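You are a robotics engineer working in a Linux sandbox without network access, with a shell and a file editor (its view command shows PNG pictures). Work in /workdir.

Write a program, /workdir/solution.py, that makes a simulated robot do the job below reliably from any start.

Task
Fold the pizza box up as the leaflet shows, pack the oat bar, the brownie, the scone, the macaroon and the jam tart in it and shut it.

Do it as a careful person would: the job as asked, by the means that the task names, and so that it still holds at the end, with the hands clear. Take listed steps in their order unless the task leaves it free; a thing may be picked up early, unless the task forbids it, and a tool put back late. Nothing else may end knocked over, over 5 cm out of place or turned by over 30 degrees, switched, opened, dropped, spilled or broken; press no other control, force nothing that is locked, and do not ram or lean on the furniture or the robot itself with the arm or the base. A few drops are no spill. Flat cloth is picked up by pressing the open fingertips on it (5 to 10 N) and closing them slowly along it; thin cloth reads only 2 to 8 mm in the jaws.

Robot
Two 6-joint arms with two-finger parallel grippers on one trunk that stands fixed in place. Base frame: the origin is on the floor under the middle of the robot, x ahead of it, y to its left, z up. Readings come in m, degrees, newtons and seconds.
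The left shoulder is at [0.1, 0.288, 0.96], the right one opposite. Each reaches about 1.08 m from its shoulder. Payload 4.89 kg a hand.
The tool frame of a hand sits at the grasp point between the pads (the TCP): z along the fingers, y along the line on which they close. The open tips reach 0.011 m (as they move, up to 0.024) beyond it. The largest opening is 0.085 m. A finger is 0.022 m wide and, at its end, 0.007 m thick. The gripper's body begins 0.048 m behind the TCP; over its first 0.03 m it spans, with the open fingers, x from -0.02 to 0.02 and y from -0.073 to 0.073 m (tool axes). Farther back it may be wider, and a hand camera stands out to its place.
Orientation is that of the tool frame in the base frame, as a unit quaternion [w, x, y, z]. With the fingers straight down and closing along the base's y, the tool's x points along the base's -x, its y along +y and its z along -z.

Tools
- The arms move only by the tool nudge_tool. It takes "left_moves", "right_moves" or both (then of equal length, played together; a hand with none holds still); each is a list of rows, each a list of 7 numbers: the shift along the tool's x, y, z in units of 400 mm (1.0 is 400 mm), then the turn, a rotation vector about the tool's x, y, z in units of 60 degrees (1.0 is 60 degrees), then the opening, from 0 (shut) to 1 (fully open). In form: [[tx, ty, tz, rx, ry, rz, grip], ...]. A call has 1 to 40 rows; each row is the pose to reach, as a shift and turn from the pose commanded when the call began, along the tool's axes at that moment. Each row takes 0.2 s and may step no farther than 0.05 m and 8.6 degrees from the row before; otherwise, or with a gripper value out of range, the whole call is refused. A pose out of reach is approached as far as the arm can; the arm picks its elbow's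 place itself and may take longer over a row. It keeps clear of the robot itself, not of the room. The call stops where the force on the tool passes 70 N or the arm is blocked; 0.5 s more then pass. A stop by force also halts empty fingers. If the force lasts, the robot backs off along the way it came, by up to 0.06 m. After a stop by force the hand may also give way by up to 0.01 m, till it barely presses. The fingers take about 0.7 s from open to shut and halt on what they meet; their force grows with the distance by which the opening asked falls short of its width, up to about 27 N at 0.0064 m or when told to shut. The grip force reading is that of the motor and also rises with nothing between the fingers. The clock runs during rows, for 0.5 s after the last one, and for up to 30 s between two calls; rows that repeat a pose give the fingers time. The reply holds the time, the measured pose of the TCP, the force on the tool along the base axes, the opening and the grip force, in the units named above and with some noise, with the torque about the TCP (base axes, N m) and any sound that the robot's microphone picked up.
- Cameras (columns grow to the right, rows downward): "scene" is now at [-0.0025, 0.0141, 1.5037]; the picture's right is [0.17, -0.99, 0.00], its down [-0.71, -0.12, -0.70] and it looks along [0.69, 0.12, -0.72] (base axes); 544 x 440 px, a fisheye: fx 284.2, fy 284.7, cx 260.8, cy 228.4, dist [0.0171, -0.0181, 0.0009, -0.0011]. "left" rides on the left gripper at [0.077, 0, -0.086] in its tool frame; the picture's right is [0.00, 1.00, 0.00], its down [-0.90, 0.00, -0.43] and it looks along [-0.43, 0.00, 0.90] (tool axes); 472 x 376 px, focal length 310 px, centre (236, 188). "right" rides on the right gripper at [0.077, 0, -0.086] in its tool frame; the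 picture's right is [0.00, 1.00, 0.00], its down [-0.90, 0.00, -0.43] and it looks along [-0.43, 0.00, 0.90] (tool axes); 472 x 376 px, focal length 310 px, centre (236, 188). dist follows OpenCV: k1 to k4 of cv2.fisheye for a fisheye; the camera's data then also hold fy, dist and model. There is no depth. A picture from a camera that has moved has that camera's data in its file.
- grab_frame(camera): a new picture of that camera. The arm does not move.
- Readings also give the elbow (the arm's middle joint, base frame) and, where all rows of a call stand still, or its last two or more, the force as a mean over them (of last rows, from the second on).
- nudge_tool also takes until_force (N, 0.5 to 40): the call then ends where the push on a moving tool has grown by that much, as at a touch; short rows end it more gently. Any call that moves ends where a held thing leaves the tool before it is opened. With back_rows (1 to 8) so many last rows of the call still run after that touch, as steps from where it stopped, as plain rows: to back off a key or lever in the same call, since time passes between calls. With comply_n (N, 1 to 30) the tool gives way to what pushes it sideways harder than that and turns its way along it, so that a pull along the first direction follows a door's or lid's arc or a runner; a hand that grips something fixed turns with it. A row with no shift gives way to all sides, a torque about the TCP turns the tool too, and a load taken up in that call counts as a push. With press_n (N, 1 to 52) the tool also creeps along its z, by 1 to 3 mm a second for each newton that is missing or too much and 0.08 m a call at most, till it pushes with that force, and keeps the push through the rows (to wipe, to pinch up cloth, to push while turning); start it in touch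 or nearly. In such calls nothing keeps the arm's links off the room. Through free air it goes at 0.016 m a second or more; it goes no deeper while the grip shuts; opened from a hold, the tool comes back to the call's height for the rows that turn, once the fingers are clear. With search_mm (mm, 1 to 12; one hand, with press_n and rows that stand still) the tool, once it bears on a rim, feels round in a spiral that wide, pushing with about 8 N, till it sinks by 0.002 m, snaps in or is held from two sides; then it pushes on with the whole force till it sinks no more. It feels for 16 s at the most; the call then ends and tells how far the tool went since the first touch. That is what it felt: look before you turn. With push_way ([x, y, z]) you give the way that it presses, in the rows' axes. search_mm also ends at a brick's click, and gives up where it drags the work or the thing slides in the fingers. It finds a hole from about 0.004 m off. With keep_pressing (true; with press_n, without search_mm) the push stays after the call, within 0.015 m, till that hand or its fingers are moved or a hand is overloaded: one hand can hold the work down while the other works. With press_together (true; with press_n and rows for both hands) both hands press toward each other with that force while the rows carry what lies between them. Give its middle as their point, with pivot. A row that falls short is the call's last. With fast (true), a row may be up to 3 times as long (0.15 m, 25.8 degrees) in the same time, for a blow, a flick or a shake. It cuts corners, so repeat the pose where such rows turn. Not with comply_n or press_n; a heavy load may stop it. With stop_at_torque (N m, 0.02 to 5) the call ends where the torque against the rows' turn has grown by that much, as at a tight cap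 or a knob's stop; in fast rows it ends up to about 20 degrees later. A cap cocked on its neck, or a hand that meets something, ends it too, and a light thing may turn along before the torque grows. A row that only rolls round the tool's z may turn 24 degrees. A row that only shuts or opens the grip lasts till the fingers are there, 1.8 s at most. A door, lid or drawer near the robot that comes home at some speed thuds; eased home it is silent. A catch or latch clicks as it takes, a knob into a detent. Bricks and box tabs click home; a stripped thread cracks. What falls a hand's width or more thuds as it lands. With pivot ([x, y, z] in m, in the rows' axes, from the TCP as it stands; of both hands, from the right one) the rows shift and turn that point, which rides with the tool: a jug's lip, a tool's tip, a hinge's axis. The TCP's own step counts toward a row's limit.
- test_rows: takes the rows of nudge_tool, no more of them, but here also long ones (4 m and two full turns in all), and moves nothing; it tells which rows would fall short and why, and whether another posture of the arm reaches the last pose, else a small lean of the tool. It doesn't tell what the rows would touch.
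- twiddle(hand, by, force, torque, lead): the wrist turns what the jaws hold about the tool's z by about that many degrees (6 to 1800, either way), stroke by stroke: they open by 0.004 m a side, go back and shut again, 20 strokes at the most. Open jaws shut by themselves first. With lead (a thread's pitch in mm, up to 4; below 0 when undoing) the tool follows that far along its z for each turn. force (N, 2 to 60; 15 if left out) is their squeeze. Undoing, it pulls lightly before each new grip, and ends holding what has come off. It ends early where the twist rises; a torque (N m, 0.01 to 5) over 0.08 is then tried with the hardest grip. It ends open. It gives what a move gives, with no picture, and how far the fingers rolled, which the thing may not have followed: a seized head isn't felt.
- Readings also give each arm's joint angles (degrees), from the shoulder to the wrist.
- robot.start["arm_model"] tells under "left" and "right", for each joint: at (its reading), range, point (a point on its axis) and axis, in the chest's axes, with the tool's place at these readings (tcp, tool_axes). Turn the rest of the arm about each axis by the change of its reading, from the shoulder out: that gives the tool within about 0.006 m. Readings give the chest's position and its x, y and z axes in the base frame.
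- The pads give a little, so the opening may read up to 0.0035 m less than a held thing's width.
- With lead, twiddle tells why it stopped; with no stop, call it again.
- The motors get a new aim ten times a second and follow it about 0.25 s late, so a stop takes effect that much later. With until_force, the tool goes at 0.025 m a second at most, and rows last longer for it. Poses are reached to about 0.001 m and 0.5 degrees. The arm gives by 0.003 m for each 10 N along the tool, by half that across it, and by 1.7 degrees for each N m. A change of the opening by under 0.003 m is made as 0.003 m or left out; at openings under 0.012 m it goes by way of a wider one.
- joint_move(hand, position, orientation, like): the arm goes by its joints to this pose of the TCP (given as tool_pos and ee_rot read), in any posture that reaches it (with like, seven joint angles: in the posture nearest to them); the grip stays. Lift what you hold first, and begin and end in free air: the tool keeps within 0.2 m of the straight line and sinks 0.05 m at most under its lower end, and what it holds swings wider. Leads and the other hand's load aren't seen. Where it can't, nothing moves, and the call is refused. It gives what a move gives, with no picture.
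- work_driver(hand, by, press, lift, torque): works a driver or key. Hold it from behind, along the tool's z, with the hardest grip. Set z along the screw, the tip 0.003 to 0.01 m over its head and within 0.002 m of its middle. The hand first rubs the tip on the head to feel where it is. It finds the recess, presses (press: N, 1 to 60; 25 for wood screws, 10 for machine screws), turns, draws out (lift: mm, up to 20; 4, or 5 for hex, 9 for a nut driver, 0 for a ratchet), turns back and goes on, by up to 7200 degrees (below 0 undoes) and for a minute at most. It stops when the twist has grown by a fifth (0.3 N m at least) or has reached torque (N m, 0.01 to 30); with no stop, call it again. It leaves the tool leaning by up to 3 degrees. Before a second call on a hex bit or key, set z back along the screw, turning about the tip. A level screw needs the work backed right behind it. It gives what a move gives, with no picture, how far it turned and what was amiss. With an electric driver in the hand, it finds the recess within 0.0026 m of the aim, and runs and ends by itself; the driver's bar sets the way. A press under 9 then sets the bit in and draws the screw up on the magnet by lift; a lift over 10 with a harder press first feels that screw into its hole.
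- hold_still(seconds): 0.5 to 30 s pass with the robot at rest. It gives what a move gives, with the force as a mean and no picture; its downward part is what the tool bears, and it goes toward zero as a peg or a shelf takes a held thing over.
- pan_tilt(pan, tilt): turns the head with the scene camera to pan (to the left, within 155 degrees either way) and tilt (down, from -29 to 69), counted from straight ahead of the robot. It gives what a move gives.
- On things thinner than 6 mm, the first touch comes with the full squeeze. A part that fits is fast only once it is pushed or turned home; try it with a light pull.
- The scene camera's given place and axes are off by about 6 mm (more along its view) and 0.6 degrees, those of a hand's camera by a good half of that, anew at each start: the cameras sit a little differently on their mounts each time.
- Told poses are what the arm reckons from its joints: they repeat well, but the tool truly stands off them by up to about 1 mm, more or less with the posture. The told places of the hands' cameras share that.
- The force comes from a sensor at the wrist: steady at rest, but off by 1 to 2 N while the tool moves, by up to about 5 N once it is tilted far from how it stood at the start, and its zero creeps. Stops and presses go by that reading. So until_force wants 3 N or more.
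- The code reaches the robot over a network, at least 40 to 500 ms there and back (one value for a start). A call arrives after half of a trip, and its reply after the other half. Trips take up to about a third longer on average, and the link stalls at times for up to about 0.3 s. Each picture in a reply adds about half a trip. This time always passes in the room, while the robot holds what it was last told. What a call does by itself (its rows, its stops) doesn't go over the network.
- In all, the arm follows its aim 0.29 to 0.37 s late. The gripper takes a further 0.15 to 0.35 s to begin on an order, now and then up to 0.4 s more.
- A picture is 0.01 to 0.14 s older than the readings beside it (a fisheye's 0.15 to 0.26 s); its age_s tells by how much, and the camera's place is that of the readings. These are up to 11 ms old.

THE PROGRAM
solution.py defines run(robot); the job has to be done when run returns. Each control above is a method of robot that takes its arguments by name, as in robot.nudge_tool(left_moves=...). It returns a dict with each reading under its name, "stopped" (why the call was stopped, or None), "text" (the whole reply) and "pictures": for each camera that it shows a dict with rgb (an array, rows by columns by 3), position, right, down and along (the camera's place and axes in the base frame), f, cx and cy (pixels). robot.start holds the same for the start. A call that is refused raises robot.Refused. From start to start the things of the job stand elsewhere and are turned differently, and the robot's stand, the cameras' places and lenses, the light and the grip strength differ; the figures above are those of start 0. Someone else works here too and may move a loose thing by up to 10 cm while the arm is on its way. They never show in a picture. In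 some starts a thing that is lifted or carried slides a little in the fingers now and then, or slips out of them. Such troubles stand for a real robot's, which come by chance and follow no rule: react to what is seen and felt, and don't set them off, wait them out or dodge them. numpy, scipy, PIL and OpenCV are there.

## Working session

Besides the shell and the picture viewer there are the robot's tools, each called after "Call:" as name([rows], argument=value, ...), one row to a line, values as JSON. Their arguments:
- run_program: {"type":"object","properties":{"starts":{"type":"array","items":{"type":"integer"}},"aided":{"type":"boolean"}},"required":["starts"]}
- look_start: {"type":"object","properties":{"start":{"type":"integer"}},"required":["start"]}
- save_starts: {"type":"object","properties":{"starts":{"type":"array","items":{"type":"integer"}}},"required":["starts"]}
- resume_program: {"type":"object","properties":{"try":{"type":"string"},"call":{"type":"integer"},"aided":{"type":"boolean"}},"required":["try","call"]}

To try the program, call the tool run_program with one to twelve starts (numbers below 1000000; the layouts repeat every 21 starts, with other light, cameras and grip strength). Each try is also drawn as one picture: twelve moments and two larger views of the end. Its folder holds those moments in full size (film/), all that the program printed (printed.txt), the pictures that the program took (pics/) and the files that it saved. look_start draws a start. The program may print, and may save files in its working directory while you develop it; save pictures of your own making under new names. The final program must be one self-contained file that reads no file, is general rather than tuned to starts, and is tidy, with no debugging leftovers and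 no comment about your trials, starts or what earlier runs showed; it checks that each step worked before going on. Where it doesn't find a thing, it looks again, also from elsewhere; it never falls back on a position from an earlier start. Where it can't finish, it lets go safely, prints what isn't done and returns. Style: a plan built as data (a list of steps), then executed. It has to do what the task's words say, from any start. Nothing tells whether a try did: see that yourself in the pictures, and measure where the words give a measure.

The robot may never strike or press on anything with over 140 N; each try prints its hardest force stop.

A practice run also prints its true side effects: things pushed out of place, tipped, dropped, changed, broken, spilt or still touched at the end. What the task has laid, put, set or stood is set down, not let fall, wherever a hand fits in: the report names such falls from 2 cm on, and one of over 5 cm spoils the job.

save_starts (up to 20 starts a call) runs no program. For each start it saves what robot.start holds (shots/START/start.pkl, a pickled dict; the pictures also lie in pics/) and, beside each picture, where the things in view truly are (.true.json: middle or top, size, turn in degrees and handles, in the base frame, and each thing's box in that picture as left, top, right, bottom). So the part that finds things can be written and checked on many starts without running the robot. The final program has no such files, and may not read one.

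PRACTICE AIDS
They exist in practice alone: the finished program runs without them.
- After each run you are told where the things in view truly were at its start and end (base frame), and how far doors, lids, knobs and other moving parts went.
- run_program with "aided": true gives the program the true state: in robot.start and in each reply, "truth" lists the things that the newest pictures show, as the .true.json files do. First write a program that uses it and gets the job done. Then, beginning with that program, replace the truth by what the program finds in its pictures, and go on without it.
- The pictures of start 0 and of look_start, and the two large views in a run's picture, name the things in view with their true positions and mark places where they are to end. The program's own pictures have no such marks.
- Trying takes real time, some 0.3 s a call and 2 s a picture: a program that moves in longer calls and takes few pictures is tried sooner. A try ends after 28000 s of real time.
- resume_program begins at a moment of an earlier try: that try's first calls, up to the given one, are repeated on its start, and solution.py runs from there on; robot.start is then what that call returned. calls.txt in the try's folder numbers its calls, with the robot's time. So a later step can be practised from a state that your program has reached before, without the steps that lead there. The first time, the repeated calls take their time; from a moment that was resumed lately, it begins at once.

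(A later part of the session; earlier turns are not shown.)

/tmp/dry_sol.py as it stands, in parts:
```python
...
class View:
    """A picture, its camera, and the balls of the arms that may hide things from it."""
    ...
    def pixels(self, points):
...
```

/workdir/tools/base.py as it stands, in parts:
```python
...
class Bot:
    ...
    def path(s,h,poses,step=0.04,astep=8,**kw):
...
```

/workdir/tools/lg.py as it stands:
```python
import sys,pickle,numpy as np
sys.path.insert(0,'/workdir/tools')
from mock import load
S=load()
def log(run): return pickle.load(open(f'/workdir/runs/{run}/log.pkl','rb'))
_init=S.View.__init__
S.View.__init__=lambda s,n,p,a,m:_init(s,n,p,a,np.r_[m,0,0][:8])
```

Call:
run_program(starts=[422,433,438,439,444,455,461,457,446,447,449,453], aided=true)

```text
start 422: the program ran to its end; ended at 1534 s after 651 calls; force stops 0; side effects: none; picture: runs/065_start422/film.png
truly, at the start (base frame, m): pizza box middle [0.767, 0.078, 0.741], turned 171.0 degrees; oat bar middle [0.858, 0.36, 0.76], turned -158.0 degrees; pizza box inside top [0.767, 0.076, 0.743], turned 171.0 degrees; brownie middle [0.948, 0.404, 0.762], turned 122.0 degrees; scone middle [0.787, 0.417, 0.763], turned 136.0 degrees; macaroon middle [0.865, 0.459, 0.763], turned 26.0 degrees; jam tart middle [0.945, 0.496, 0.76], turned 26.0 degrees; pizza box right back ear middle [0.633, -0.023, 0.741], turned to 0.0 degrees (shut 90.0, open 0.0); pizza box right lid wing middle [0.624, -0.144, 0.741], turned to 0.0 degrees (shut 90.0, open 0.0); pizza box lid middle [0.73, -0.157, 0.741], turned to 0.0 degrees (shut 90.0, open 0.0); pizza box right side middle [0.652, 0.096, 0.741], turned to 0.0 degrees (shut 90.0, open 0.0); pizza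 box back wall middle [0.748, -0.042, 0.741], turned to -0.0 degrees (shut 90.0, open 0.0); pizza box lid flap middle [0.712, -0.268, 0.741], turned to 0.0 degrees (shut 90.0, open 0.0); pizza box left lid wing middle [0.835, -0.177, 0.741], turned to 0.0 degrees (shut 90.0, open 0.0); pizza box left back ear middle [0.863, -0.06, 0.741], turned to 0.0 degrees (shut 90.0, open 0.0); pizza box right front ear middle [0.671, 0.217, 0.741], turned to -0.0 degrees (shut 90.0, open 0.0)
truly, at the end (base frame, m): pizza box middle [0.737, 0.13, 0.741], turned 180.0 degrees; pizza box wall top middle [0.737, 0.224, 0.792], turned to 87.8 degrees (shut 90.0, open 0.0); pizza box front wall middle [0.737, 0.227, 0.767], turned to 89.4 degrees (shut 90.0, open 0.0); pizza box right side middle [0.645, 0.13, 0.767], turned to 89.4 degrees (shut 90.0, open 0.0)
truly, parts that move: pizza box right back ear turns from 90 (shut) to 0 (open) degrees: 0 at the start, -3.4 to 151.7 on the way, 89.7 at the end; pizza box right lid wing turns from 90 (shut) to 0 (open) degrees: 0 at the start, -2.3 to 156.7 on the way, 93.2 at the end; pizza box lid turns from 90 (shut) to 0 (open) degrees: 0 at the start, -1 to 91.9 on the way, 91.9 at the end; pizza box right side turns from 90 (shut) to 0 (open) degrees: 0 at the start, 0 to 136.2 on the way, 89.4 at the end; pizza box back wall turns from 90 (shut) to 0 (open) degrees: -0 at the start, -0 to 90.5 on the way, 90.2 at the end; pizza box lid flap turns from 90 (shut) to 0 (open) degrees: 0 at the start, 0 to 123.2 on the way, 88.4 at the end; pizza box left lid wing turns from 90 (shut) to 0 (open) degrees: 0 at the start, 0 to 147.5 on the way, 87.9 at the end; pizza box left back ear turns from 90 (shut) to 0 (open) degrees: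 0 at the start, -7.2 to 150.9 on the way, 89.8 at the end
pack the brownie: the brownie is not between the fingers
The box is folded, packed and shut.

start 433: the program ran to its end; ended at 1569 s after 627 calls; force stops 0; side effects: none; picture: runs/065_start433/film.png
truly, at the start (base frame, m): pizza box middle [0.731, 0.084, 0.741], turned 179.0 degrees; oat bar middle [0.824, 0.495, 0.76], turned -34.0 degrees; pizza box inside top [0.731, 0.082, 0.743], turned 179.0 degrees; brownie middle [0.737, 0.544, 0.762], turned -114.0 degrees; scone middle [0.816, 0.404, 0.763], turned -100.0 degrees; macaroon middle [0.738, 0.444, 0.763], turned 150.0 degrees; jam tart middle [0.663, 0.49, 0.76], turned 150.0 degrees; pizza box right back ear middle [0.613, -0.036, 0.741], turned to 0.0 degrees (shut 90.0, open 0.0); pizza box right side middle [0.615, 0.085, 0.741], turned to 0.0 degrees (shut 90.0, open 0.0); pizza box right lid wing middle [0.622, -0.157, 0.741], turned to 0.0 degrees (shut 90.0, open 0.0); pizza box back wall middle [0.73, -0.038, 0.741], turned to -0.0 degrees (shut 90.0, open 0.0); pizza box lid middle [0.728, -0.155, 0.741], turned to 0.0 degrees (shut 90.0, open 0.0); pizza box right front ear middle [0.616, 0.208, 0.741], turned to -0.0 degrees (shut 90.0, open 0.0); pizza box lid flap middle [0.727, -0.267, 0.741], turned to 0.0 degrees (shut 90.0, open 0.0); pizza box left back ear middle [0.846, -0.039, 0.741], turned to 0.0 degrees (shut 90.0, open 0.0); pizza box front wall middle [0.733, 0.205, 0.741], turned to -0.0 degrees (shut 90.0, open 0.0)
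truly, at the end (base frame, m): pizza box middle [0.688, 0.129, 0.741], turned 180.0 degrees; pizza box wall top middle [0.688, 0.222, 0.792], turned to 84.8 degrees (shut 90.0, open 0.0); pizza box front wall middle [0.688, 0.226, 0.767], turned to 89.4 degrees (shut 90.0, open 0.0); pizza box inner wall middle [0.688, 0.219, 0.768], turned to 94.3 degrees (shut 90.0, open 0.0); pizza box lid flap middle [0.688, 0.215, 0.764], turned to 86.6 degrees (shut 90.0, open 0.0); pizza box right side middle [0.596, 0.129, 0.767], turned to 89.5 degrees (shut 90.0, open 0.0); pizza box right lid wing middle [0.602, 0.126, 0.768], turned to 92.3 degrees (shut 90.0, open 0.0); serving board middle [0.76, 0.483, 0.745], turned -120.0 degrees
truly, parts that move: pizza box right back ear turns from 90 (shut) to 0 (open) degrees: 0 at the start, -3.3 to 152.4 on the way, 90.1 at the end; pizza box right side turns from 90 (shut) to 0 (open) degrees: 0 at the start, 0 to 136.2 on the way, 89.5 at the end; pizza box right lid wing turns from 90 (shut) to 0 (open) degrees: 0 at the start, -2.4 to 155 on the way, 92.3 at the end; pizza box back wall turns from 90 (shut) to 0 (open) degrees: -0 at the start, -0.1 to 90.5 on the way, 88.7 at the end; pizza box lid turns from 90 (shut) to 0 (open) degrees: 0 at the start, -1.2 to 93.4 on the way, 93.4 at the end; pizza box right front ear turns from 90 (shut) to 0 (open) degrees: -0 at the start, -3.3 to 147.8 on the way, 89.9 at the end; pizza box lid flap turns from 90 (shut) to 0 (open) degrees: 0 at the start, 0 to 120.6 on the way, 86.6 at the end; pizza box left back ear turns from 90 (shut) to 0 (open) degrees: 0 at the start, -9.3 to 149.9 on the way, 89.2 at the end
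pack the brownie: the brownie is not between the fingers
The box is folded, packed and shut.

start 438: the program ran to its end; ended at 1488 s after 648 calls; force stops 0; side effects: none; picture: runs/065_start438/film.png
truly, at the start (base frame, m): pizza box middle [0.773, 0.007, 0.741], turned 179.0 degrees; oat bar middle [0.881, 0.526, 0.76], turned 84.0 degrees; pizza box inside top [0.773, 0.005, 0.743], turned 179.0 degrees; brownie middle [0.877, 0.426, 0.762], turned 4.0 degrees; scone middle [0.965, 0.561, 0.763], turned 18.0 degrees; macaroon middle [0.965, 0.473, 0.763], turned -92.0 degrees; jam tart middle [0.96, 0.385, 0.76], turned -92.0 degrees; pizza box right side middle [0.657, 0.01, 0.741], turned to 0.0 degrees (shut 90.0, open 0.0); pizza box right back ear middle [0.654, -0.111, 0.741], turned to 0.0 degrees (shut 90.0, open 0.0); pizza box right front ear middle [0.66, 0.133, 0.741], turned to -0.0 degrees (shut 90.0, open 0.0); pizza box back wall middle [0.77, -0.115, 0.741], turned to -0.0 degrees (shut 90.0, open 0.0); pizza box right lid wing middle [0.66, -0.232, 0.741], turned to 0.0 degrees (shut 90.0, open 0.0); pizza box front wall middle [0.776, 0.129, 0.741], turned to -0.0 degrees (shut 90.0, open 0.0); pizza box wall top middle [0.777, 0.157, 0.741], turned to -0.0 degrees (shut 90.0, open 0.0); pizza box lid middle [0.767, -0.231, 0.741], turned to 0.0 degrees (shut 90.0, open 0.0); pizza box inner wall middle [0.778, 0.185, 0.741], turned to 0.0 degrees (shut 90.0, open 0.0)
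truly, at the end (base frame, m): pizza box middle [0.737, 0.129, 0.741], turned 180.0 degrees; pizza box wall top middle [0.737, 0.223, 0.792], turned to 87.5 degrees (shut 90.0, open 0.0); pizza box front wall middle [0.737, 0.226, 0.767], turned to 89.4 degrees (shut 90.0, open 0.0); pizza box right side middle [0.645, 0.129, 0.767], turned to 89.4 degrees (shut 90.0, open 0.0)
truly, parts that move: pizza box right side turns from 90 (shut) to 0 (open) degrees: 0 at the start, 0 to 134.8 on the way, 89.4 at the end; pizza box right back ear turns from 90 (shut) to 0 (open) degrees: 0 at the start, -1 to 152.1 on the way, 89.6 at the end; pizza box right front ear turns from 90 (shut) to 0 (open) degrees: -0 at the start, -1 to 147.8 on the way, 89.6 at the end; pizza box back wall turns from 90 (shut) to 0 (open) degrees: -0 at the start, -0 to 90.5 on the way, 90 at the end; pizza box right lid wing turns from 90 (shut) to 0 (open) degrees: 0 at the start, -2.5 to 152.7 on the way, 90.8 at the end; pizza box front wall turns from 90 (shut) to 0 (open) degrees: -0 at the start, -0.2 to 93.4 on the way, 89.4 at the end; pizza box wall top turns from 90 (shut) to 0 (open) degrees: -0 at the start, -0.1 to 93.3 on the way, 87.5 at the end; pizza box lid turns from 90 (shut) to 0 (open) degrees: 0 at the start, -1.9 to 92 on the way, 92 at the end
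pack the brownie: the brownie is not between the fingers
The box is folded, packed and shut.

start 439: the program ran to its end; ended at 1391 s after 599 calls; force stops 0; side effects: none; picture: runs/065_start439/film.png
truly, at the start (base frame, m): pizza box middle [0.765, 0.054, 0.741], turned -173.0 degrees; oat bar middle [0.885, 0.516, 0.76], turned 41.0 degrees; pizza box inside top [0.766, 0.053, 0.743], turned -173.0 degrees; brownie middle [0.815, 0.445, 0.762], turned -39.0 degrees; scone middle [0.971, 0.484, 0.763], turned -25.0 degrees; macaroon middle [0.911, 0.42, 0.763], turned -135.0 degrees; jam tart middle [0.847, 0.359, 0.76], turned -135.0 degrees; pizza box right back ear middle [0.664, -0.08, 0.741], turned to 0.0 degrees (shut 90.0, open 0.0); pizza box right side middle [0.65, 0.04, 0.741], turned to 0.0 degrees (shut 90.0, open 0.0); pizza box right front ear middle [0.635, 0.162, 0.741], turned to -0.0 degrees (shut 90.0, open 0.0); pizza box right lid wing middle [0.688, -0.198, 0.741], turned to 0.0 degrees (shut 90.0, open 0.0); pizza box back wall middle [0.78, -0.067, 0.741], turned to -0.0 degrees (shut 90.0, open 0.0); pizza box lid middle [0.794, -0.182, 0.741], turned to 0.0 degrees (shut 90.0, open 0.0); pizza box front wall middle [0.751, 0.175, 0.741], turned to -0.0 degrees (shut 90.0, open 0.0); pizza box wall top middle [0.747, 0.203, 0.741], turned to -0.0 degrees (shut 90.0, open 0.0); pizza box inner wall middle [0.744, 0.231, 0.741], turned to 0.0 degrees (shut 90.0, open 0.0)
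truly, at the end (base frame, m): pizza box middle [0.735, 0.129, 0.741], turned 180.0 degrees; pizza box wall top middle [0.735, 0.223, 0.792], turned to 88.7 degrees (shut 90.0, open 0.0); pizza box front wall middle [0.735, 0.226, 0.767], turned to 89.4 degrees (shut 90.0, open 0.0); pizza box right side middle [0.643, 0.129, 0.767], turned to 89.4 degrees (shut 90.0, open 0.0); pizza box lid flap middle [0.735, 0.215, 0.774], turned to 87.8 degrees (shut 90.0, open 0.0); pizza box right lid wing middle [0.649, 0.126, 0.773], turned to 92.4 degrees (shut 90.0, open 0.0)
truly, parts that move: pizza box right back ear turns from 90 (shut) to 0 (open) degrees: 0 at the start, -1 to 152.2 on the way, 89.4 at the end; pizza box right side turns from 90 (shut) to 0 (open) degrees: 0 at the start, 0 to 137.4 on the way, 89.4 at the end; pizza box right front ear turns from 90 (shut) to 0 (open) degrees: -0 at the start, -5.9 to 147 on the way, 89.6 at the end; pizza box right lid wing turns from 90 (shut) to 0 (open) degrees: 0 at the start, -2.9 to 155.3 on the way, 92.4 at the end; pizza box back wall turns from 90 (shut) to 0 (open) degrees: -0 at the start, -0.2 to 90.5 on the way, 87.4 at the end; pizza box lid turns from 90 (shut) to 0 (open) degrees: 0 at the start, -1.5 to 91.8 on the way, 91.8 at the end; pizza box front wall turns from 90 (shut) to 0 (open) degrees: -0 at the start, -0.1 to 93.1 on the way, 89.4 at the end; pizza box wall top turns from 90 (shut) to 0 (open) degrees: -0 at the start, -0.2 to 94 on the way, 88.7 at the end
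The box is folded, packed and shut.

start 444: the program ran to its end; ended at 1584 s after 645 calls; force stops 0; side effects: none; picture: runs/065_start444/film.png
truly, at the start (base frame, m): pizza box middle [0.628, -0.379, 0.741], turned 150.0 degrees; oat bar middle [0.933, -0.173, 0.76], turned -137.0 degrees; pizza box inside top [0.627, -0.38, 0.743], turned 150.0 degrees; brownie middle [1.001, -0.1, 0.762], turned 143.0 degrees; scone middle [0.847, -0.145, 0.763], turned 157.0 degrees; macaroon middle [0.904, -0.078, 0.763], turned 47.0 degrees; jam tart middle [0.965, -0.015, 0.76], turned 47.0 degrees; pizza box back wall middle [0.567, -0.484, 0.741], turned to -0.0 degrees (shut 90.0, open 0.0); pizza box right side middle [0.527, -0.321, 0.741], turned to 0.0 degrees (shut 90.0, open 0.0); pizza box right back ear middle [0.466, -0.426, 0.741], turned to 0.0 degrees (shut 90.0, open 0.0); pizza box left side middle [0.729, -0.437, 0.741], turned to 0.0 degrees (shut 90.0, open 0.0); pizza box front wall middle [0.689, -0.273, 0.741], turned to -0.0 degrees (shut 90.0, open 0.0); pizza box left back ear middle [0.668, -0.542, 0.741], turned to 0.0 degrees (shut 90.0, open 0.0); leaflet middle [0.817, -0.581, 0.888], turned -135.0 degrees; pizza box right front ear middle [0.588, -0.215, 0.741], turned to -0.0 degrees (shut 90.0, open 0.0); pizza box wall top middle [0.703, -0.249, 0.741], turned to -0.0 degrees (shut 90.0, open 0.0)
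truly, at the end (base frame, m): pizza box back wall middle [0.639, -0.33, 0.767], turned to 90.0 degrees (shut 90.0, open 0.0); leaflet middle [0.817, -0.581, 0.888], turned -135.0 degrees
truly, parts that move: pizza box back wall turns from 90 (shut) to 0 (open) degrees: -0 at the start, -0.3 to 90.5 on the way, 90 at the end; pizza box right side turns from 90 (shut) to 0 (open) degrees: 0 at the start, 0 to 136.1 on the way, 89.5 at the end; pizza box right back ear turns from 90 (shut) to 0 (open) degrees: 0 at the start, -3.3 to 153.4 on the way, 90.1 at the end; pizza box left side turns from 90 (shut) to 0 (open) degrees: 0 at the start, 0 to 137.4 on the way, 89.4 at the end; pizza box front wall turns from 90 (shut) to 0 (open) degrees: -0 at the start, -0.1 to 95 on the way, 89.4 at the end; pizza box left back ear turns from 90 (shut) to 0 (open) degrees: 0 at the start, -5.8 to 151.8 on the way, 89.6 at the end; pizza box right front ear turns from 90 (shut) to 0 (open) degrees: -0 at the start, -3.3 to 146.9 on the way, 89.6 at the end; pizza box wall top turns from 90 (shut) to 0 (open) degrees: -0 at the start, -0 to 91.1 on the way, 84.9 at the end
find the blank: the views of the blank do not agree
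The box is folded, packed and shut.

start 455: the program ran to its end; ended at 1475 s after 653 calls; force stops 0; side effects: none; picture: runs/065_start455/film.png
truly, at the start (base frame, m): pizza box middle [0.574, -0.533, 0.741], turned 137.0 degrees; oat bar middle [0.806, -0.198, 0.76], turned 67.0 degrees; pizza box inside top [0.573, -0.534, 0.743], turned 137.0 degrees; brownie middle [0.774, -0.293, 0.762], turned -13.0 degrees; scone middle [0.897, -0.19, 0.763], turned 1.0 degrees; macaroon middle [0.871, -0.274, 0.763], turned -109.0 degrees; jam tart middle [0.841, -0.356, 0.76], turned -109.0 degrees; pizza box right side middle [0.489, -0.453, 0.741], turned to 0.0 degrees (shut 90.0, open 0.0); pizza box right back ear middle [0.407, -0.542, 0.741], turned to 0.0 degrees (shut 90.0, open 0.0); pizza box right front ear middle [0.573, -0.364, 0.741], turned to -0.0 degrees (shut 90.0, open 0.0); pizza box back wall middle [0.491, -0.622, 0.741], turned to -0.0 degrees (shut 90.0, open 0.0); pizza box front wall middle [0.658, -0.444, 0.741], turned to -0.0 degrees (shut 90.0, open 0.0); pizza box right lid wing middle [0.331, -0.636, 0.741], turned to 0.0 degrees (shut 90.0, open 0.0); pizza box wall top middle [0.677, -0.424, 0.741], turned to -0.0 degrees (shut 90.0, open 0.0); leaflet middle [0.69, -0.7, 0.888], turned -135.0 degrees; pizza box lid middle [0.411, -0.707, 0.741], turned to 0.0 degrees (shut 90.0, open 0.0)
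truly, at the end (base frame, m): pizza box middle [0.566, -0.407, 0.741], turned 135.0 degrees; pizza box back wall middle [0.498, -0.476, 0.767], turned to 90.0 degrees (shut 90.0, open 0.0); pizza box right back ear middle [0.455, -0.429, 0.767], turned to 89.6 degrees (shut 90.0, open 0.0); leaflet middle [0.692, -0.701, 0.888], turned -135.0 degrees; pizza box lid middle [0.562, -0.411, 0.788], turned to 92.1 degrees (shut 90.0, open 0.0)
truly, parts that move: pizza box right side turns from 90 (shut) to 0 (open) degrees: 0 at the start, 0 to 139.9 on the way, 89.4 at the end; pizza box right back ear turns from 90 (shut) to 0 (open) degrees: 0 at the start, -11 to 150.7 on the way, 89.6 at the end; pizza box right front ear turns from 90 (shut) to 0 (open) degrees: -0 at the start, -11 to 147.3 on the way, 89.6 at the end; pizza box back wall turns from 90 (shut) to 0 (open) degrees: -0 at the start, -0.2 to 90.5 on the way, 90 at the end; pizza box front wall turns from 90 (shut) to 0 (open) degrees: -0 at the start, -0.1 to 93.1 on the way, 89.4 at the end; pizza box right lid wing turns from 90 (shut) to 0 (open) degrees: 0 at the start, -3.3 to 154.4 on the way, 91.8 at the end; pizza box wall top turns from 90 (shut) to 0 (open) degrees: -0 at the start, -0 to 91.6 on the way, 85.6 at the end; pizza box lid turns from 90 (shut) to 0 (open) degrees: 0 at the start, -1.3 to 92.1 on the way, 92.1 at the end
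The box is folded, packed and shut.

start 461: the program ran to its end; ended at 1420 s after 613 calls; force stops 0; side effects: none; picture: runs/065_start461/film.png
truly, at the start (base frame, m): pizza box middle [0.631, -0.38, 0.741], turned 142.0 degrees; oat bar middle [0.858, -0.182, 0.76], turned 149.0 degrees; pizza box inside top [0.63, -0.381, 0.743], turned 142.0 degrees; brownie middle [0.947, -0.228, 0.762], turned 69.0 degrees; scone middle [0.862, -0.091, 0.763], turned 83.0 degrees; macaroon middle [0.942, -0.128, 0.763], turned -27.0 degrees; jam tart middle [1.019, -0.17, 0.76], turned -27.0 degrees; pizza box right back ear middle [0.464, -0.403, 0.741], turned to 0.0 degrees (shut 90.0, open 0.0); pizza box right side middle [0.539, -0.308, 0.741], turned to 0.0 degrees (shut 90.0, open 0.0); pizza box back wall middle [0.556, -0.475, 0.741], turned to -0.0 degrees (shut 90.0, open 0.0); pizza box right lid wing middle [0.398, -0.504, 0.741], turned to 0.0 degrees (shut 90.0, open 0.0); pizza box lid middle [0.484, -0.567, 0.741], turned to 0.0 degrees (shut 90.0, open 0.0); pizza box right front ear middle [0.615, -0.211, 0.741], turned to -0.0 degrees (shut 90.0, open 0.0); pizza box left back ear middle [0.648, -0.547, 0.741], turned to 0.0 degrees (shut 90.0, open 0.0); pizza box front wall middle [0.706, -0.284, 0.741], turned to -0.0 degrees (shut 90.0, open 0.0); pizza box left side middle [0.723, -0.452, 0.741], turned to 0.0 degrees (shut 90.0, open 0.0)
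truly, at the end (base frame, m): 
truly, parts that move: pizza box right back ear turns from 90 (shut) to 0 (open) degrees: 0 at the start, -4.2 to 153.1 on the way, 89.7 at the end; pizza box right side turns from 90 (shut) to 0 (open) degrees: 0 at the start, 0 to 136.6 on the way, 89.4 at the end; pizza box back wall turns from 90 (shut) to 0 (open) degrees: -0 at the start, -0.1 to 90.5 on the way, 90 at the end; pizza box right lid wing turns from 90 (shut) to 0 (open) degrees: 0 at the start, -3.5 to 149.6 on the way, 88.8 at the end; pizza box lid turns from 90 (shut) to 0 (open) degrees: 0 at the start, -1.1 to 92.1 on the way, 92.1 at the end; pizza box right front ear turns from 90 (shut) to 0 (open) degrees: -0 at the start, -4.2 to 146.8 on the way, 89.6 at the end; pizza box left back ear turns from 90 (shut) to 0 (open) degrees: 0 at the start, -6.8 to 152 on the way, 90.1 at the end; pizza box front wall turns from 90 (shut) to 0 (open) degrees: -0 at the start, -0.1 to 92.7 on the way, 89.4 at the end
The box is folded, packed and shut.

start 457: the program ran to its end; ended at 2042 s after 847 calls; force stops 0; side effects: none; picture: runs/065_start457/film.png
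truly, at the start (base frame, m): pizza box middle [0.711, -0.38, 0.741], turned 134.0 degrees; oat bar middle [0.955, -0.181, 0.76], turned -125.0 degrees; pizza box inside top [0.709, -0.381, 0.743], turned 134.0 degrees; brownie middle [1.007, -0.096, 0.762], turned 155.0 degrees; scone middle [0.864, -0.171, 0.763], turned 169.0 degrees; macaroon middle [0.908, -0.094, 0.763], turned 59.0 degrees; jam tart middle [0.955, -0.02, 0.76], turned 59.0 degrees; pizza box lid middle [0.538, -0.544, 0.741], turned to 0.0 degrees (shut 90.0, open 0.0); pizza box back wall middle [0.622, -0.464, 0.741], turned to -0.0 degrees (shut 90.0, open 0.0); leaflet middle [0.823, -0.568, 0.888], turned -135.0 degrees; pizza box left lid wing middle [0.609, -0.624, 0.741], turned to 0.0 degrees (shut 90.0, open 0.0); pizza box left back ear middle [0.703, -0.548, 0.741], turned to 0.0 degrees (shut 90.0, open 0.0); pizza box right lid wing middle [0.462, -0.469, 0.741], turned to 0.0 degrees (shut 90.0, open 0.0); pizza box right back ear middle [0.542, -0.379, 0.741], turned to 0.0 degrees (shut 90.0, open 0.0); pizza box lid flap middle [0.457, -0.621, 0.741], turned to 0.0 degrees (shut 90.0, open 0.0); pizza box left side middle [0.791, -0.464, 0.741], turned to 0.0 degrees (shut 90.0, open 0.0)
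truly, at the end (base frame, m): pizza box back wall middle [0.628, -0.343, 0.767], turned to 89.9 degrees (shut 90.0, open 0.0); leaflet middle [0.823, -0.568, 0.888], turned -135.0 degrees; pizza box lid middle [0.692, -0.278, 0.788], turned to 92.1 degrees (shut 90.0, open 0.0)
truly, parts that move: pizza box lid turns from 90 (shut) to 0 (open) degrees: 0 at the start, -1.6 to 92.1 on the way, 92.1 at the end; pizza box back wall turns from 90 (shut) to 0 (open) degrees: -0 at the start, -0.2 to 90.5 on the way, 89.9 at the end; pizza box left lid wing turns from 90 (shut) to 0 (open) degrees: 0 at the start, 0 to 154.3 on the way, 91.9 at the end; pizza box left back ear turns from 90 (shut) to 0 (open) degrees: 0 at the start, -7.1 to 152 on the way, 89.6 at the end; pizza box right lid wing turns from 90 (shut) to 0 (open) degrees: 0 at the start, -2.2 to 152.4 on the way, 90.6 at the end; pizza box right back ear turns from 90 (shut) to 0 (open) degrees: 0 at the start, -3.7 to 153.2 on the way, 89.7 at the end; pizza box lid flap turns from 90 (shut) to 0 (open) degrees: 0 at the start, 0 to 117.3 on the way, 88.6 at the end; pizza box left side turns from 90 (shut) to 0 (open) degrees: 0 at the start, 0 to 138 on the way, 89.4 at the end
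pack the brownie: the brownie was not found
pack the brownie: the brownie was not found
pack the brownie: the brownie was not found
pack the brownie: the brownie was not found
The box is folded, packed and shut.

start 446: the program ran to its end; ended at 1604 s after 750 calls; force stops 0; side effects: none; picture: runs/065_start446/film.png
truly, at the start (base frame, m): pizza box middle [0.785, 0.035, 0.741], turned -175.0 degrees; oat bar middle [0.769, 0.463, 0.76], turned 128.0 degrees; pizza box inside top [0.786, 0.033, 0.743], turned -175.0 degrees; brownie middle [0.836, 0.389, 0.762], turned 48.0 degrees; scone middle [0.805, 0.547, 0.763], turned 62.0 degrees; macaroon middle [0.866, 0.484, 0.763], turned -48.0 degrees; jam tart middle [0.924, 0.417, 0.76], turned -48.0 degrees; pizza box right side middle [0.669, 0.025, 0.741], turned to 0.0 degrees (shut 90.0, open 0.0); pizza box right back ear middle [0.68, -0.096, 0.741], turned to 0.0 degrees (shut 90.0, open 0.0); pizza box right front ear middle [0.658, 0.147, 0.741], turned to -0.0 degrees (shut 90.0, open 0.0); pizza box right lid wing middle [0.701, -0.215, 0.741], turned to 0.0 degrees (shut 90.0, open 0.0); pizza box back wall middle [0.796, -0.086, 0.741], turned to -0.0 degrees (shut 90.0, open 0.0); pizza box front wall middle [0.775, 0.156, 0.741], turned to -0.0 degrees (shut 90.0, open 0.0); pizza box wall top middle [0.772, 0.185, 0.741], turned to -0.0 degrees (shut 90.0, open 0.0); pizza box lid middle [0.807, -0.202, 0.741], turned to 0.0 degrees (shut 90.0, open 0.0); pizza box inner wall middle [0.77, 0.212, 0.741], turned to 0.0 degrees (shut 90.0, open 0.0)
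truly, at the end (base frame, m): pizza box middle [0.736, 0.13, 0.741], turned -180.0 degrees; oat bar middle [0.739, 0.075, 0.753], turned -180.0 degrees; pizza box inside top [0.736, 0.129, 0.743], turned -180.0 degrees; brownie middle [0.74, 0.123, 0.755], turned 90.0 degrees; scone middle [0.685, 0.133, 0.756], turned 122.0 degrees; macaroon middle [0.792, 0.134, 0.756], turned -78.0 degrees; jam tart middle [0.692, 0.194, 0.766], turned 138.0 degrees; pizza box lid flap middle [0.737, -0.147, 0.9], turned to 71.0 degrees (shut 90.0, open 0.0); pizza box left lid wing middle [0.824, -0.071, 0.844], turned to 88.5 degrees (shut 90.0, open 0.0); pizza box lid middle [0.737, -0.08, 0.826], turned to -0.7 degrees (shut 90.0, open 0.0); pizza box right lid wing middle [0.651, -0.071, 0.844], turned to 93.2 degrees (shut 90.0, open 0.0); leaflet middle [1.034, 0.03, 0.888], turned -90.0 degrees; pizza box left back ear middle [0.8, 0.037, 0.767], turned to 90.0 degrees (shut 90.0, open 0.0); pizza box back wall middle [0.736, 0.014, 0.757], turned to 37.3 degrees (shut 90.0, open 0.0); pizza box right back ear middle [0.673, 0.037, 0.767], turned to 90.6 degrees (shut 90.0, open 0.0); pizza box left side middle [0.828, 0.13, 0.767], turned to 89.3 degrees (shut 90.0, open 0.0)
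truly, parts that move: pizza box right side turns from 90 (shut) to 0 (open) degrees: 0 at the start, 0 to 138.3 on the way, 89.3 at the end; pizza box right back ear turns from 90 (shut) to 0 (open) degrees: 0 at the start, -0.8 to 153 on the way, 90.6 at the end; pizza box right front ear turns from 90 (shut) to 0 (open) degrees: -0 at the start, -7.7 to 146.6 on the way, 89.6 at the end; pizza box right lid wing turns from 90 (shut) to 0 (open) degrees: 0 at the start, -2.4 to 156.5 on the way, 93.2 at the end; pizza box back wall turns from 90 (shut) to 0 (open) degrees: -0 at the start, -0.1 to 37.3 on the way, 37.3 at the end; pizza box front wall turns from 90 (shut) to 0 (open) degrees: -0 at the start, -0.2 to 92.9 on the way, 89.4 at the end; pizza box wall top turns from 90 (shut) to 0 (open) degrees: -0 at the start, -0.1 to 94.5 on the way, 89.9 at the end; pizza box lid turns from 90 (shut) to 0 (open) degrees: 0 at the start, -1.1 to 0.1 on the way, -0.7 at the end
pack the jam tart: the jam tart is not between the fingers
pack the jam tart: the jam tart was not found
pack the jam tart: the jam tart was not found
pack the jam tart: the jam tart was not found
pack the jam tart: the jam tart was not found
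Not done: pack the jam tart; see that all five are in the box; shut the lid; take the hands away

start 447: the program ran to its end; ended at 1396 s after 599 calls; force stops 0; side effects: none; picture: runs/065_start447/film.png
truly, at the start (base frame, m): pizza box middle [0.774, 0.055, 0.741], turned 178.0 degrees; oat bar middle [0.85, 0.407, 0.76], turned -146.0 degrees; pizza box inside top [0.774, 0.053, 0.743], turned 178.0 degrees; brownie middle [0.928, 0.47, 0.762], turned 134.0 degrees; scone middle [0.768, 0.449, 0.763], turned 148.0 degrees; macaroon middle [0.835, 0.506, 0.763], turned 38.0 degrees; jam tart middle [0.905, 0.559, 0.76], turned 38.0 degrees; pizza box right back ear middle [0.652, -0.061, 0.741], turned to 0.0 degrees (shut 90.0, open 0.0); pizza box right lid wing middle [0.657, -0.182, 0.741], turned to 0.0 degrees (shut 90.0, open 0.0); pizza box right side middle [0.657, 0.06, 0.741], turned to 0.0 degrees (shut 90.0, open 0.0); pizza box back wall middle [0.769, -0.067, 0.741], turned to -0.0 degrees (shut 90.0, open 0.0); pizza box lid middle [0.764, -0.183, 0.741], turned to 0.0 degrees (shut 90.0, open 0.0); pizza box right front ear middle [0.663, 0.182, 0.741], turned to -0.0 degrees (shut 90.0, open 0.0)
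truly, at the end (base frame, m): pizza box middle [0.688, 0.131, 0.741], turned 180.0 degrees; pizza box wall top middle [0.688, 0.225, 0.792], turned to 88.6 degrees (shut 90.0, open 0.0); pizza box front wall middle [0.688, 0.228, 0.767], turned to 89.4 degrees (shut 90.0, open 0.0); pizza box right side middle [0.596, 0.132, 0.767], turned to 89.4 degrees (shut 90.0, open 0.0); pizza box right lid wing middle [0.601, 0.13, 0.768], turned to 92.1 degrees (shut 90.0, open 0.0)
truly, parts that move: pizza box right back ear turns from 90 (shut) to 0 (open) degrees: 0 at the start, -3.3 to 152.9 on the way, 89.9 at the end; pizza box right lid wing turns from 90 (shut) to 0 (open) degrees: 0 at the start, -3 to 154.8 on the way, 92.1 at the end; pizza box right side turns from 90 (shut) to 0 (open) degrees: 0 at the start, 0 to 136.2 on the way, 89.4 at the end; pizza box back wall turns from 90 (shut) to 0 (open) degrees: -0 at the start, -0.3 to 90.5 on the way, 90 at the end; pizza box lid turns from 90 (shut) to 0 (open) degrees: 0 at the start, -1 to 92 on the way, 92 at the end; pizza box right front ear turns from 90 (shut) to 0 (open) degrees: -0 at the start, -3.3 to 146.9 on the way, 89.6 at the end; pizza box left back ear turns from 90 (shut) to 0 (open) degrees: 0 at the start, -4.7 to 150.2 on the way, 89.3 at the end; pizza box left side turns from 90 (shut) to 0 (open) degrees: 0 at the start, 0 to 136.8 on the way, 89.4 at the end
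The box is folded, packed and shut.

start 449: the program ran to its end; ended at 1397 s after 603 calls; force stops 0; side effects: none; picture: runs/065_start449/film.png
truly, at the start (base frame, m): pizza box middle [0.749, 0.086, 0.741], turned -174.0 degrees; oat bar middle [0.867, 0.519, 0.76], turned 44.0 degrees; pizza box inside top [0.75, 0.085, 0.743], turned -174.0 degrees; brownie middle [0.8, 0.444, 0.762], turned -36.0 degrees; scone middle [0.954, 0.492, 0.763], turned -22.0 degrees; macaroon middle [0.898, 0.424, 0.763], turned -132.0 degrees; jam tart middle [0.837, 0.36, 0.76], turned -132.0 degrees; pizza box right back ear middle [0.645, -0.046, 0.741], turned to 0.0 degrees (shut 90.0, open 0.0); pizza box right side middle [0.633, 0.075, 0.741], turned to 0.0 degrees (shut 90.0, open 0.0); pizza box back wall middle [0.761, -0.035, 0.741], turned to -0.0 degrees (shut 90.0, open 0.0); pizza box right lid wing middle [0.667, -0.164, 0.741], turned to 0.0 degrees (shut 90.0, open 0.0); pizza box right front ear middle [0.622, 0.197, 0.741], turned to -0.0 degrees (shut 90.0, open 0.0); pizza box lid middle [0.772, -0.151, 0.741], turned to 0.0 degrees (shut 90.0, open 0.0); pizza box front wall middle [0.738, 0.208, 0.741], turned to -0.0 degrees (shut 90.0, open 0.0); pizza box left back ear middle [0.877, -0.023, 0.741], turned to 0.0 degrees (shut 90.0, open 0.0); pizza box wall top middle [0.735, 0.236, 0.741], turned to -0.0 degrees (shut 90.0, open 0.0)
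truly, at the end (base frame, m): pizza box middle [0.739, 0.132, 0.741], turned 180.0 degrees; pizza box wall top middle [0.74, 0.225, 0.792], turned to 87.9 degrees (shut 90.0, open 0.0); pizza box right side middle [0.647, 0.132, 0.767], turned to 89.4 degrees (shut 90.0, open 0.0); pizza box front wall middle [0.74, 0.228, 0.767], turned to 89.4 degrees (shut 90.0, open 0.0)
truly, parts that move: pizza box right back ear turns from 90 (shut) to 0 (open) degrees: 0 at the start, -1 to 152.8 on the way, 89.6 at the end; pizza box right side turns from 90 (shut) to 0 (open) degrees: 0 at the start, -0.1 to 137.2 on the way, 89.4 at the end; pizza box back wall turns from 90 (shut) to 0 (open) degrees: -0 at the start, -0 to 90.5 on the way, 90 at the end; pizza box right lid wing turns from 90 (shut) to 0 (open) degrees: 0 at the start, -2 to 151.3 on the way, 89.9 at the end; pizza box right front ear turns from 90 (shut) to 0 (open) degrees: -0 at the start, -5.4 to 147.3 on the way, 89.6 at the end; pizza box lid turns from 90 (shut) to 0 (open) degrees: 0 at the start, -1.8 to 92.1 on the way, 92.1 at the end; pizza box front wall turns from 90 (shut) to 0 (open) degrees: -0 at the start, -0.2 to 92.9 on the way, 89.4 at the end; pizza box left back ear turns from 90 (shut) to 0 (open) degrees: 0 at the start, -5.1 to 152.2 on the way, 90.2 at the end
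The box is folded, packed and shut.

start 453: the program ran to its end; ended at 1405 s after 593 calls; force stops 0; side effects: none; picture: runs/065_start453/film.png
truly, at the start (base frame, m): pizza box middle [0.725, 0.065, 0.741], turned -165.0 degrees; oat bar middle [0.728, 0.333, 0.76], turned -164.0 degrees; pizza box inside top [0.726, 0.064, 0.743], turned -165.0 degrees; brownie middle [0.822, 0.366, 0.762], turned 116.0 degrees; scone middle [0.665, 0.398, 0.763], turned 130.0 degrees; macaroon middle [0.746, 0.43, 0.763], turned 20.0 degrees; jam tart middle [0.83, 0.458, 0.76], turned 20.0 degrees; pizza box right back ear middle [0.644, -0.082, 0.741], turned to 0.0 degrees (shut 90.0, open 0.0); pizza box right side middle [0.613, 0.035, 0.741], turned to 0.0 degrees (shut 90.0, open 0.0); pizza box right lid wing middle [0.684, -0.196, 0.741], turned to 0.0 degrees (shut 90.0, open 0.0); pizza box back wall middle [0.757, -0.053, 0.741], turned to -0.0 degrees (shut 90.0, open 0.0); pizza box right front ear middle [0.581, 0.154, 0.741], turned to -0.0 degrees (shut 90.0, open 0.0); pizza box lid middle [0.787, -0.165, 0.741], turned to 0.0 degrees (shut 90.0, open 0.0); pizza box front wall middle [0.694, 0.183, 0.741], turned to -0.0 degrees (shut 90.0, open 0.0); pizza box wall top middle [0.687, 0.21, 0.741], turned to -0.0 degrees (shut 90.0, open 0.0); pizza box inner wall middle [0.68, 0.237, 0.741], turned to 0.0 degrees (shut 90.0, open 0.0)
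truly, at the end (base frame, m): pizza box middle [0.685, 0.128, 0.741], turned -180.0 degrees; pizza box wall top middle [0.684, 0.221, 0.792], turned to 87.6 degrees (shut 90.0, open 0.0); pizza box front wall middle [0.684, 0.225, 0.767], turned to 89.4 degrees (shut 90.0, open 0.0); pizza box right side middle [0.593, 0.128, 0.767], turned to 89.4 degrees (shut 90.0, open 0.0); pizza box right lid wing middle [0.599, 0.126, 0.768], turned to 94.2 degrees (shut 90.0, open 0.0); serving board middle [0.761, 0.389, 0.745], turned 110.0 degrees
truly, parts that move: pizza box right back ear turns from 90 (shut) to 0 (open) degrees: 0 at the start, -2.7 to 151.7 on the way, 89.7 at the end; pizza box right side turns from 90 (shut) to 0 (open) degrees: 0 at the start, 0 to 135.8 on the way, 89.4 at the end; pizza box right lid wing turns from 90 (shut) to 0 (open) degrees: 0 at the start, -2.2 to 158.1 on the way, 94.2 at the end; pizza box back wall turns from 90 (shut) to 0 (open) degrees: -0 at the start, -0.1 to 90.5 on the way, 90.2 at the end; pizza box right front ear turns from 90 (shut) to 0 (open) degrees: -0 at the start, -2.7 to 147 on the way, 89.6 at the end; pizza box lid turns from 90 (shut) to 0 (open) degrees: 0 at the start, -1.2 to 91.9 on the way, 91.9 at the end; pizza box front wall turns from 90 (shut) to 0 (open) degrees: -0 at the start, -0.2 to 92.8 on the way, 89.4 at the end; pizza box wall top turns from 90 (shut) to 0 (open) degrees: -0 at the start, -0 to 92.8 on the way, 87.6 at the end
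The box is folded, packed and shut.
```

```bash
cd /workdir; grep -n "spot\|== pack\|!!\|# pack\|# down\|held?" runs/065_start457/trace.txt | cut -c1-210 | sed -n 1,40p; echo; sed -n '/== pack the jam/,$p' runs/065_start446/trace.txt | grep -v "wait<_view\|grab_frame" | head -34 | cut -c1-230
```

```text
519:== pack the oat bar
524:416 1155.1 hold_still wait<_view<spot_pastries<search_from<seek
525:417  grab_frame _view<spot_pastries<search_from<seek<seek_lying
526:     spot 47 {'jam tart': [-0.0, 1.0, 0.0], 'macaroon': [-0.0, 0.0, 0.0], 'scone': [1.0, 0.0, 0.0], 'oat bar': [1.0, -0.0, 0.0], 'brownie': [1.0, 1.0, 0.0]} missed []
530:   # pack oat bar right (180, 270, -12, 0, 0, 0) 0.96 [ 0.0005 -0.001   0.    ] -1.0
534:   # down [ 0.0011  0.0001 -0.0004] [-0.3 -1.   1.1]
549:   # down [ 0.0017 -0.0006 -0.0003] [ 0.2 -0.4  1.5]
557:441 1209.6 hold_still wait<_view<spot_pastries<search_from<seek
558:442  grab_frame _view<spot_pastries<search_from<seek<seek_lying
559:     spot 52 {'oat bar': [-0.0, -1.0, 0.0]} missed ['brownie', 'scone', 'macaroon', 'jam tart']
560:== pack the brownie
565:447 1218.6 hold_still wait<_view<spot_pastries<search_from<seek
566:448  grab_frame _view<spot_pastries<search_from<seek<seek_lying
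567:     spot 54 {'macaroon': [-1.0, 0.0, 0.0], 'jam tart': [-0.0, 0.0, 0.0], 'brownie': [-0.0, 1.0, 0.0]} missed ['oat bar', 'scone']
571:   # pack brownie right (180, 90, 34, 22, 0, 0) 0.49 [0.0015 0.     0.    ] 2.0
575:   # down [-0.0004  0.0007 -0.0001] [-1.2 -0.6  1.1]
590:   # down [-0.0001 -0.0004 -0.0005] [-1.6 -0.3  3.1]
598:472 1271.5 hold_still wait<_view<spot_pastries<search_from<seek
599:473  grab_frame _view<spot_pastries<search_from<seek<seek_lying
600:     spot 59 {'oat bar': [-0.0, -1.0, 0.0]} missed ['brownie', 'scone', 'macaroon', 'jam tart']
603:476 1284.6 hold_still wait<_view<spot_pastries<search_from<seek
604:477  grab_frame _view<spot_pastries<search_from<seek<seek_lying
605:     spot 60 {'oat bar': [-0.0, -1.0, 0.0]} missed ['brownie', 'scone', 'macaroon', 'jam tart']
608:480 1297.5 hold_still wait<_view<spot_pastries<search_from<seek
609:481  grab_frame _view<spot_pastries<search_from<seek<seek_lying
610:     spot 61 {'jam tart': [-0.0, 1.0, 0.0], 'macaroon': [-2.0, 0.0, 0.0]} missed ['oat bar', 'brownie', 'scone']
612:483 1303.7 hold_still wait<_view<spot_pastries<search_from<seek
613:484  grab_frame _view<spot_pastries<search_from<seek<seek_lying
614:     spot 62 {'oat bar': [-0.0, -1.0, 0.0]} missed ['brownie', 'scone', 'macaroon', 'jam tart']
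616:486 1309.9 hold_still wait<_view<spot_pastries<search_from<seek
617:487  grab_frame _view<spot_pastries<search_from<seek<seek_lying
618:     spot 63 {'jam tart': [-0.0, 1.0, 0.0], 'macaroon': [-0.0, -1.0, 0.0]} missed ['oat bar', 'brownie', 'scone']
620:489 1315.2 hold_still wait<_view<spot_pastries<search_from<seek
621:490  grab_frame _view<spot_pastries<search_from<seek<seek_lying
622:     spot 64 {'oat bar': [-0.0, -1.0, 0.0]} missed ['brownie', 'scone', 'macaroon', 'jam tart']
624:492 1320.8 hold_still wait<_view<spot_pastries<search_from<seek
625:493  grab_frame _view<spot_pastries<search_from<seek<seek_lying
626:     spot 65 {'scone': [1.0, 0.0, 0.0], 'macaroon': [-1.0, -0.0, 0.0], 'jam tart': [-1.0, 0.0, 0.0]} missed ['oat bar', 'brownie']
628:495 1324.8 hold_still wait<_view<spot_pastries<search_from<seek
629:496  grab_frame _view<spot_pastries<search_from<seek<seek_lying

== pack the jam tart
521 1239.0 pan_tilt head_view<pack
524 1242.9 left join<travel<search_from<seek n9  p[0.9128, 0.4181, 0.951] F[0.1, 1.0, 0.9] w0.0852 g0.1 oF[1.0, 0.0, -1.0]  
     spot 74 {'jam tart': [0.0, 0.0, -0.0]} missed ['oat bar', 'brownie', 'scone', 'macaroon']
527 1250.2 left join<travel<alone<go_to_pastry n5  p[0.924, 0.4173, 0.8526] F[-0.2, 1.2, 1.1] w0.0672 g0.0 oF[0.0, -0.0, -1.0]  
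   # pack jam tart left (0, 90, 0, 0, 0, 0) 0.98 [-0.0005  0.      0.    ] 0.0
530 1252.5 left move_pastry<pack n1  p[0.9241, 0.4177, 0.8523] F[-0.5, 0.9, 0.9] w0.0672 g0.1 oF[0.0, -0.0, -1.0]  
531 1254.0 left lower<move_pastry<pack n4  p[0.9245, 0.4175, 0.8062] F[0.2, 0.8, 0.8] w0.0672 g0.0 oF[0.0, -0.0, -1.0]  
532 1258.1 left lower<move_pastry<pack n17 {'until_force': 3.5} p[0.9242, 0.4171, 0.7722] F[0.3, 1.3, 0.9] w0.0672 g0.1 oF[0.0, -0.0, -1.0]  
   # down [ 0.     -0.0007 -0.0005] [0.3 1.3 0.9]
533 1260.2 left grip<move_pastry<pack n5  p[0.9242, 0.417, 0.7727] F[0.7, 0.6, 2.5] w0.0451 g1.5 oF[0.0, -0.0, -1.0]  
534 1261.5 left move_pastry<pack n3  p[0.9244, 0.4172, 0.8262] F[0.2, 0.9, 0.4] w0.0451 g1.0 oF[0.0, -1.0, -1.0]  
535 1262.6 hold_still wait<feels_load<still_held<move_pastry<pack
grip force 0.8
536 1266.9 left move_pastry<pack n18  p[0.7371, 0.1815, 0.8266] F[0.1, 1.5, 0.8] w0.0444 g0.1 oF[0.0, -1.0, -1.0] stopped in row 18 (left hand): the held thing left the tool; the commanded pose is now the measured one 
537 1268.0 hold_still wait<feels_load<still_held<move_pastry
grip force 0.0
538 1269.1 hold_still wait<feels_load<still_held<move_pastry
grip force 0.1
539 1270.1 hold_still wait<feels_load<still_held<move_pastry
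grip force 0.1
   # held? 0.14551687
!! pack the jam tart: the jam tart is not between the fingers
542 1272.3 left back_out<withdraw n1  p[0.7372, 0.1815, 0.8394] F[0.2, 1.1, 0.2] w0.0444 g0.0 oF[0.0, -0.0, -1.0]  
543 1276.3 left park<find_again n16  p[0.4397, 0.4198, 1.2399] F[0.0, 1.0, 1.0] w0.0444 g0.1 oF[0.0, -0.0, -1.0]  
544 1278.3 right park<find_again n6  p[0.4391, -0.4203, 1.2394] F[0.1, -0.4, -0.8] w0.0852 g0.0 oF[0.0, 0.0, 1.0]  
545 1279.4 pan_tilt head_view<clear_view<find_again
   # again 0.109 [-0.005  0.     0.   ] 0.0
550 1286.9 right join<travel<look<find_again n19  p[0.6839, 0.0893, 0.9507] F[0.4, 0.1, -0.8] w0.0852 g0.0 oF[0.0, 1.0, 1.0]  
     look 79 right ok moved [ 0.8 -0.7] err [ 0.8 -0.2] 0.2 
553 1289.3 pan_tilt head_view<pack
556 1294.8 right join<travel<search_from<seek n17  p[0.7273, 0.1716, 0.9518] F[-0.3, -0.2, -1.2] w0.0852 g0.1 oF[0.0, 1.0, 1.0]  
     spot 81 {'brownie': [0.0, 0.0, -0.0], 'oat bar': [1.0, -1.0, -0.0], 'scone': [0.0, -0.0, -0.0], 'macaroon': [1.0, 0.0, -0.0]} missed ['jam tart']
559 1298.0 right join<travel<search_from<seek n3  p[0.7274, 0.1126, 0.9397] F[-0.9, 0.1, -1.1] w0.0852 g0.0 oF[-0.0, 1.0, 1.0]  
```

```bash
cd /workdir && cat > /tmp/crop.py <<'E'
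import sys; sys.path.insert(0,'/workdir/tools')
from lg import *
from PIL import Image,ImageDraw
rows=[]
for spec in sys.argv[1:]:
    run,name,step,skip=spec.split(':'); L=log(run); ims=[]
    for k,e in enumerate(L):
        t=e['truth'].get(name)
        if e['step'].startswith(step) and t and e['camera']!='scene' and k>=int(skip):
            v=S.View(e['camera'],e['picture'],e['arms'],e['mount']); u,w=v.pixels(np.array(t['centre'])).astype(int); im=np.pad(e['picture']['rgb'],((60,60),(60,60),(0,0)))
            if 20<u<452 and 20<w<356:
                i=Image.fromarray(im[w:w+120,u:u+120]).resize((200,200)); ImageDraw.Draw(i).text((2,2),f"{k} tilt{t['tilt']}",fill=(255,0,0)); ims.append(np.array(i))
    ims=(ims+[np.zeros((200,200,3),np.uint8)]*7)[:7]; rows.append(np.hstack(ims))
Image.fromarray(np.vstack(rows)).save('/tmp/m.png')
E
python3 /tmp/crop.py "065_start446:jam tart:pack the jam:0" "065_start457:brownie:pack the oat:0" "065_start457:brownie:pack the brow:0"
```

```text
(no output)
```

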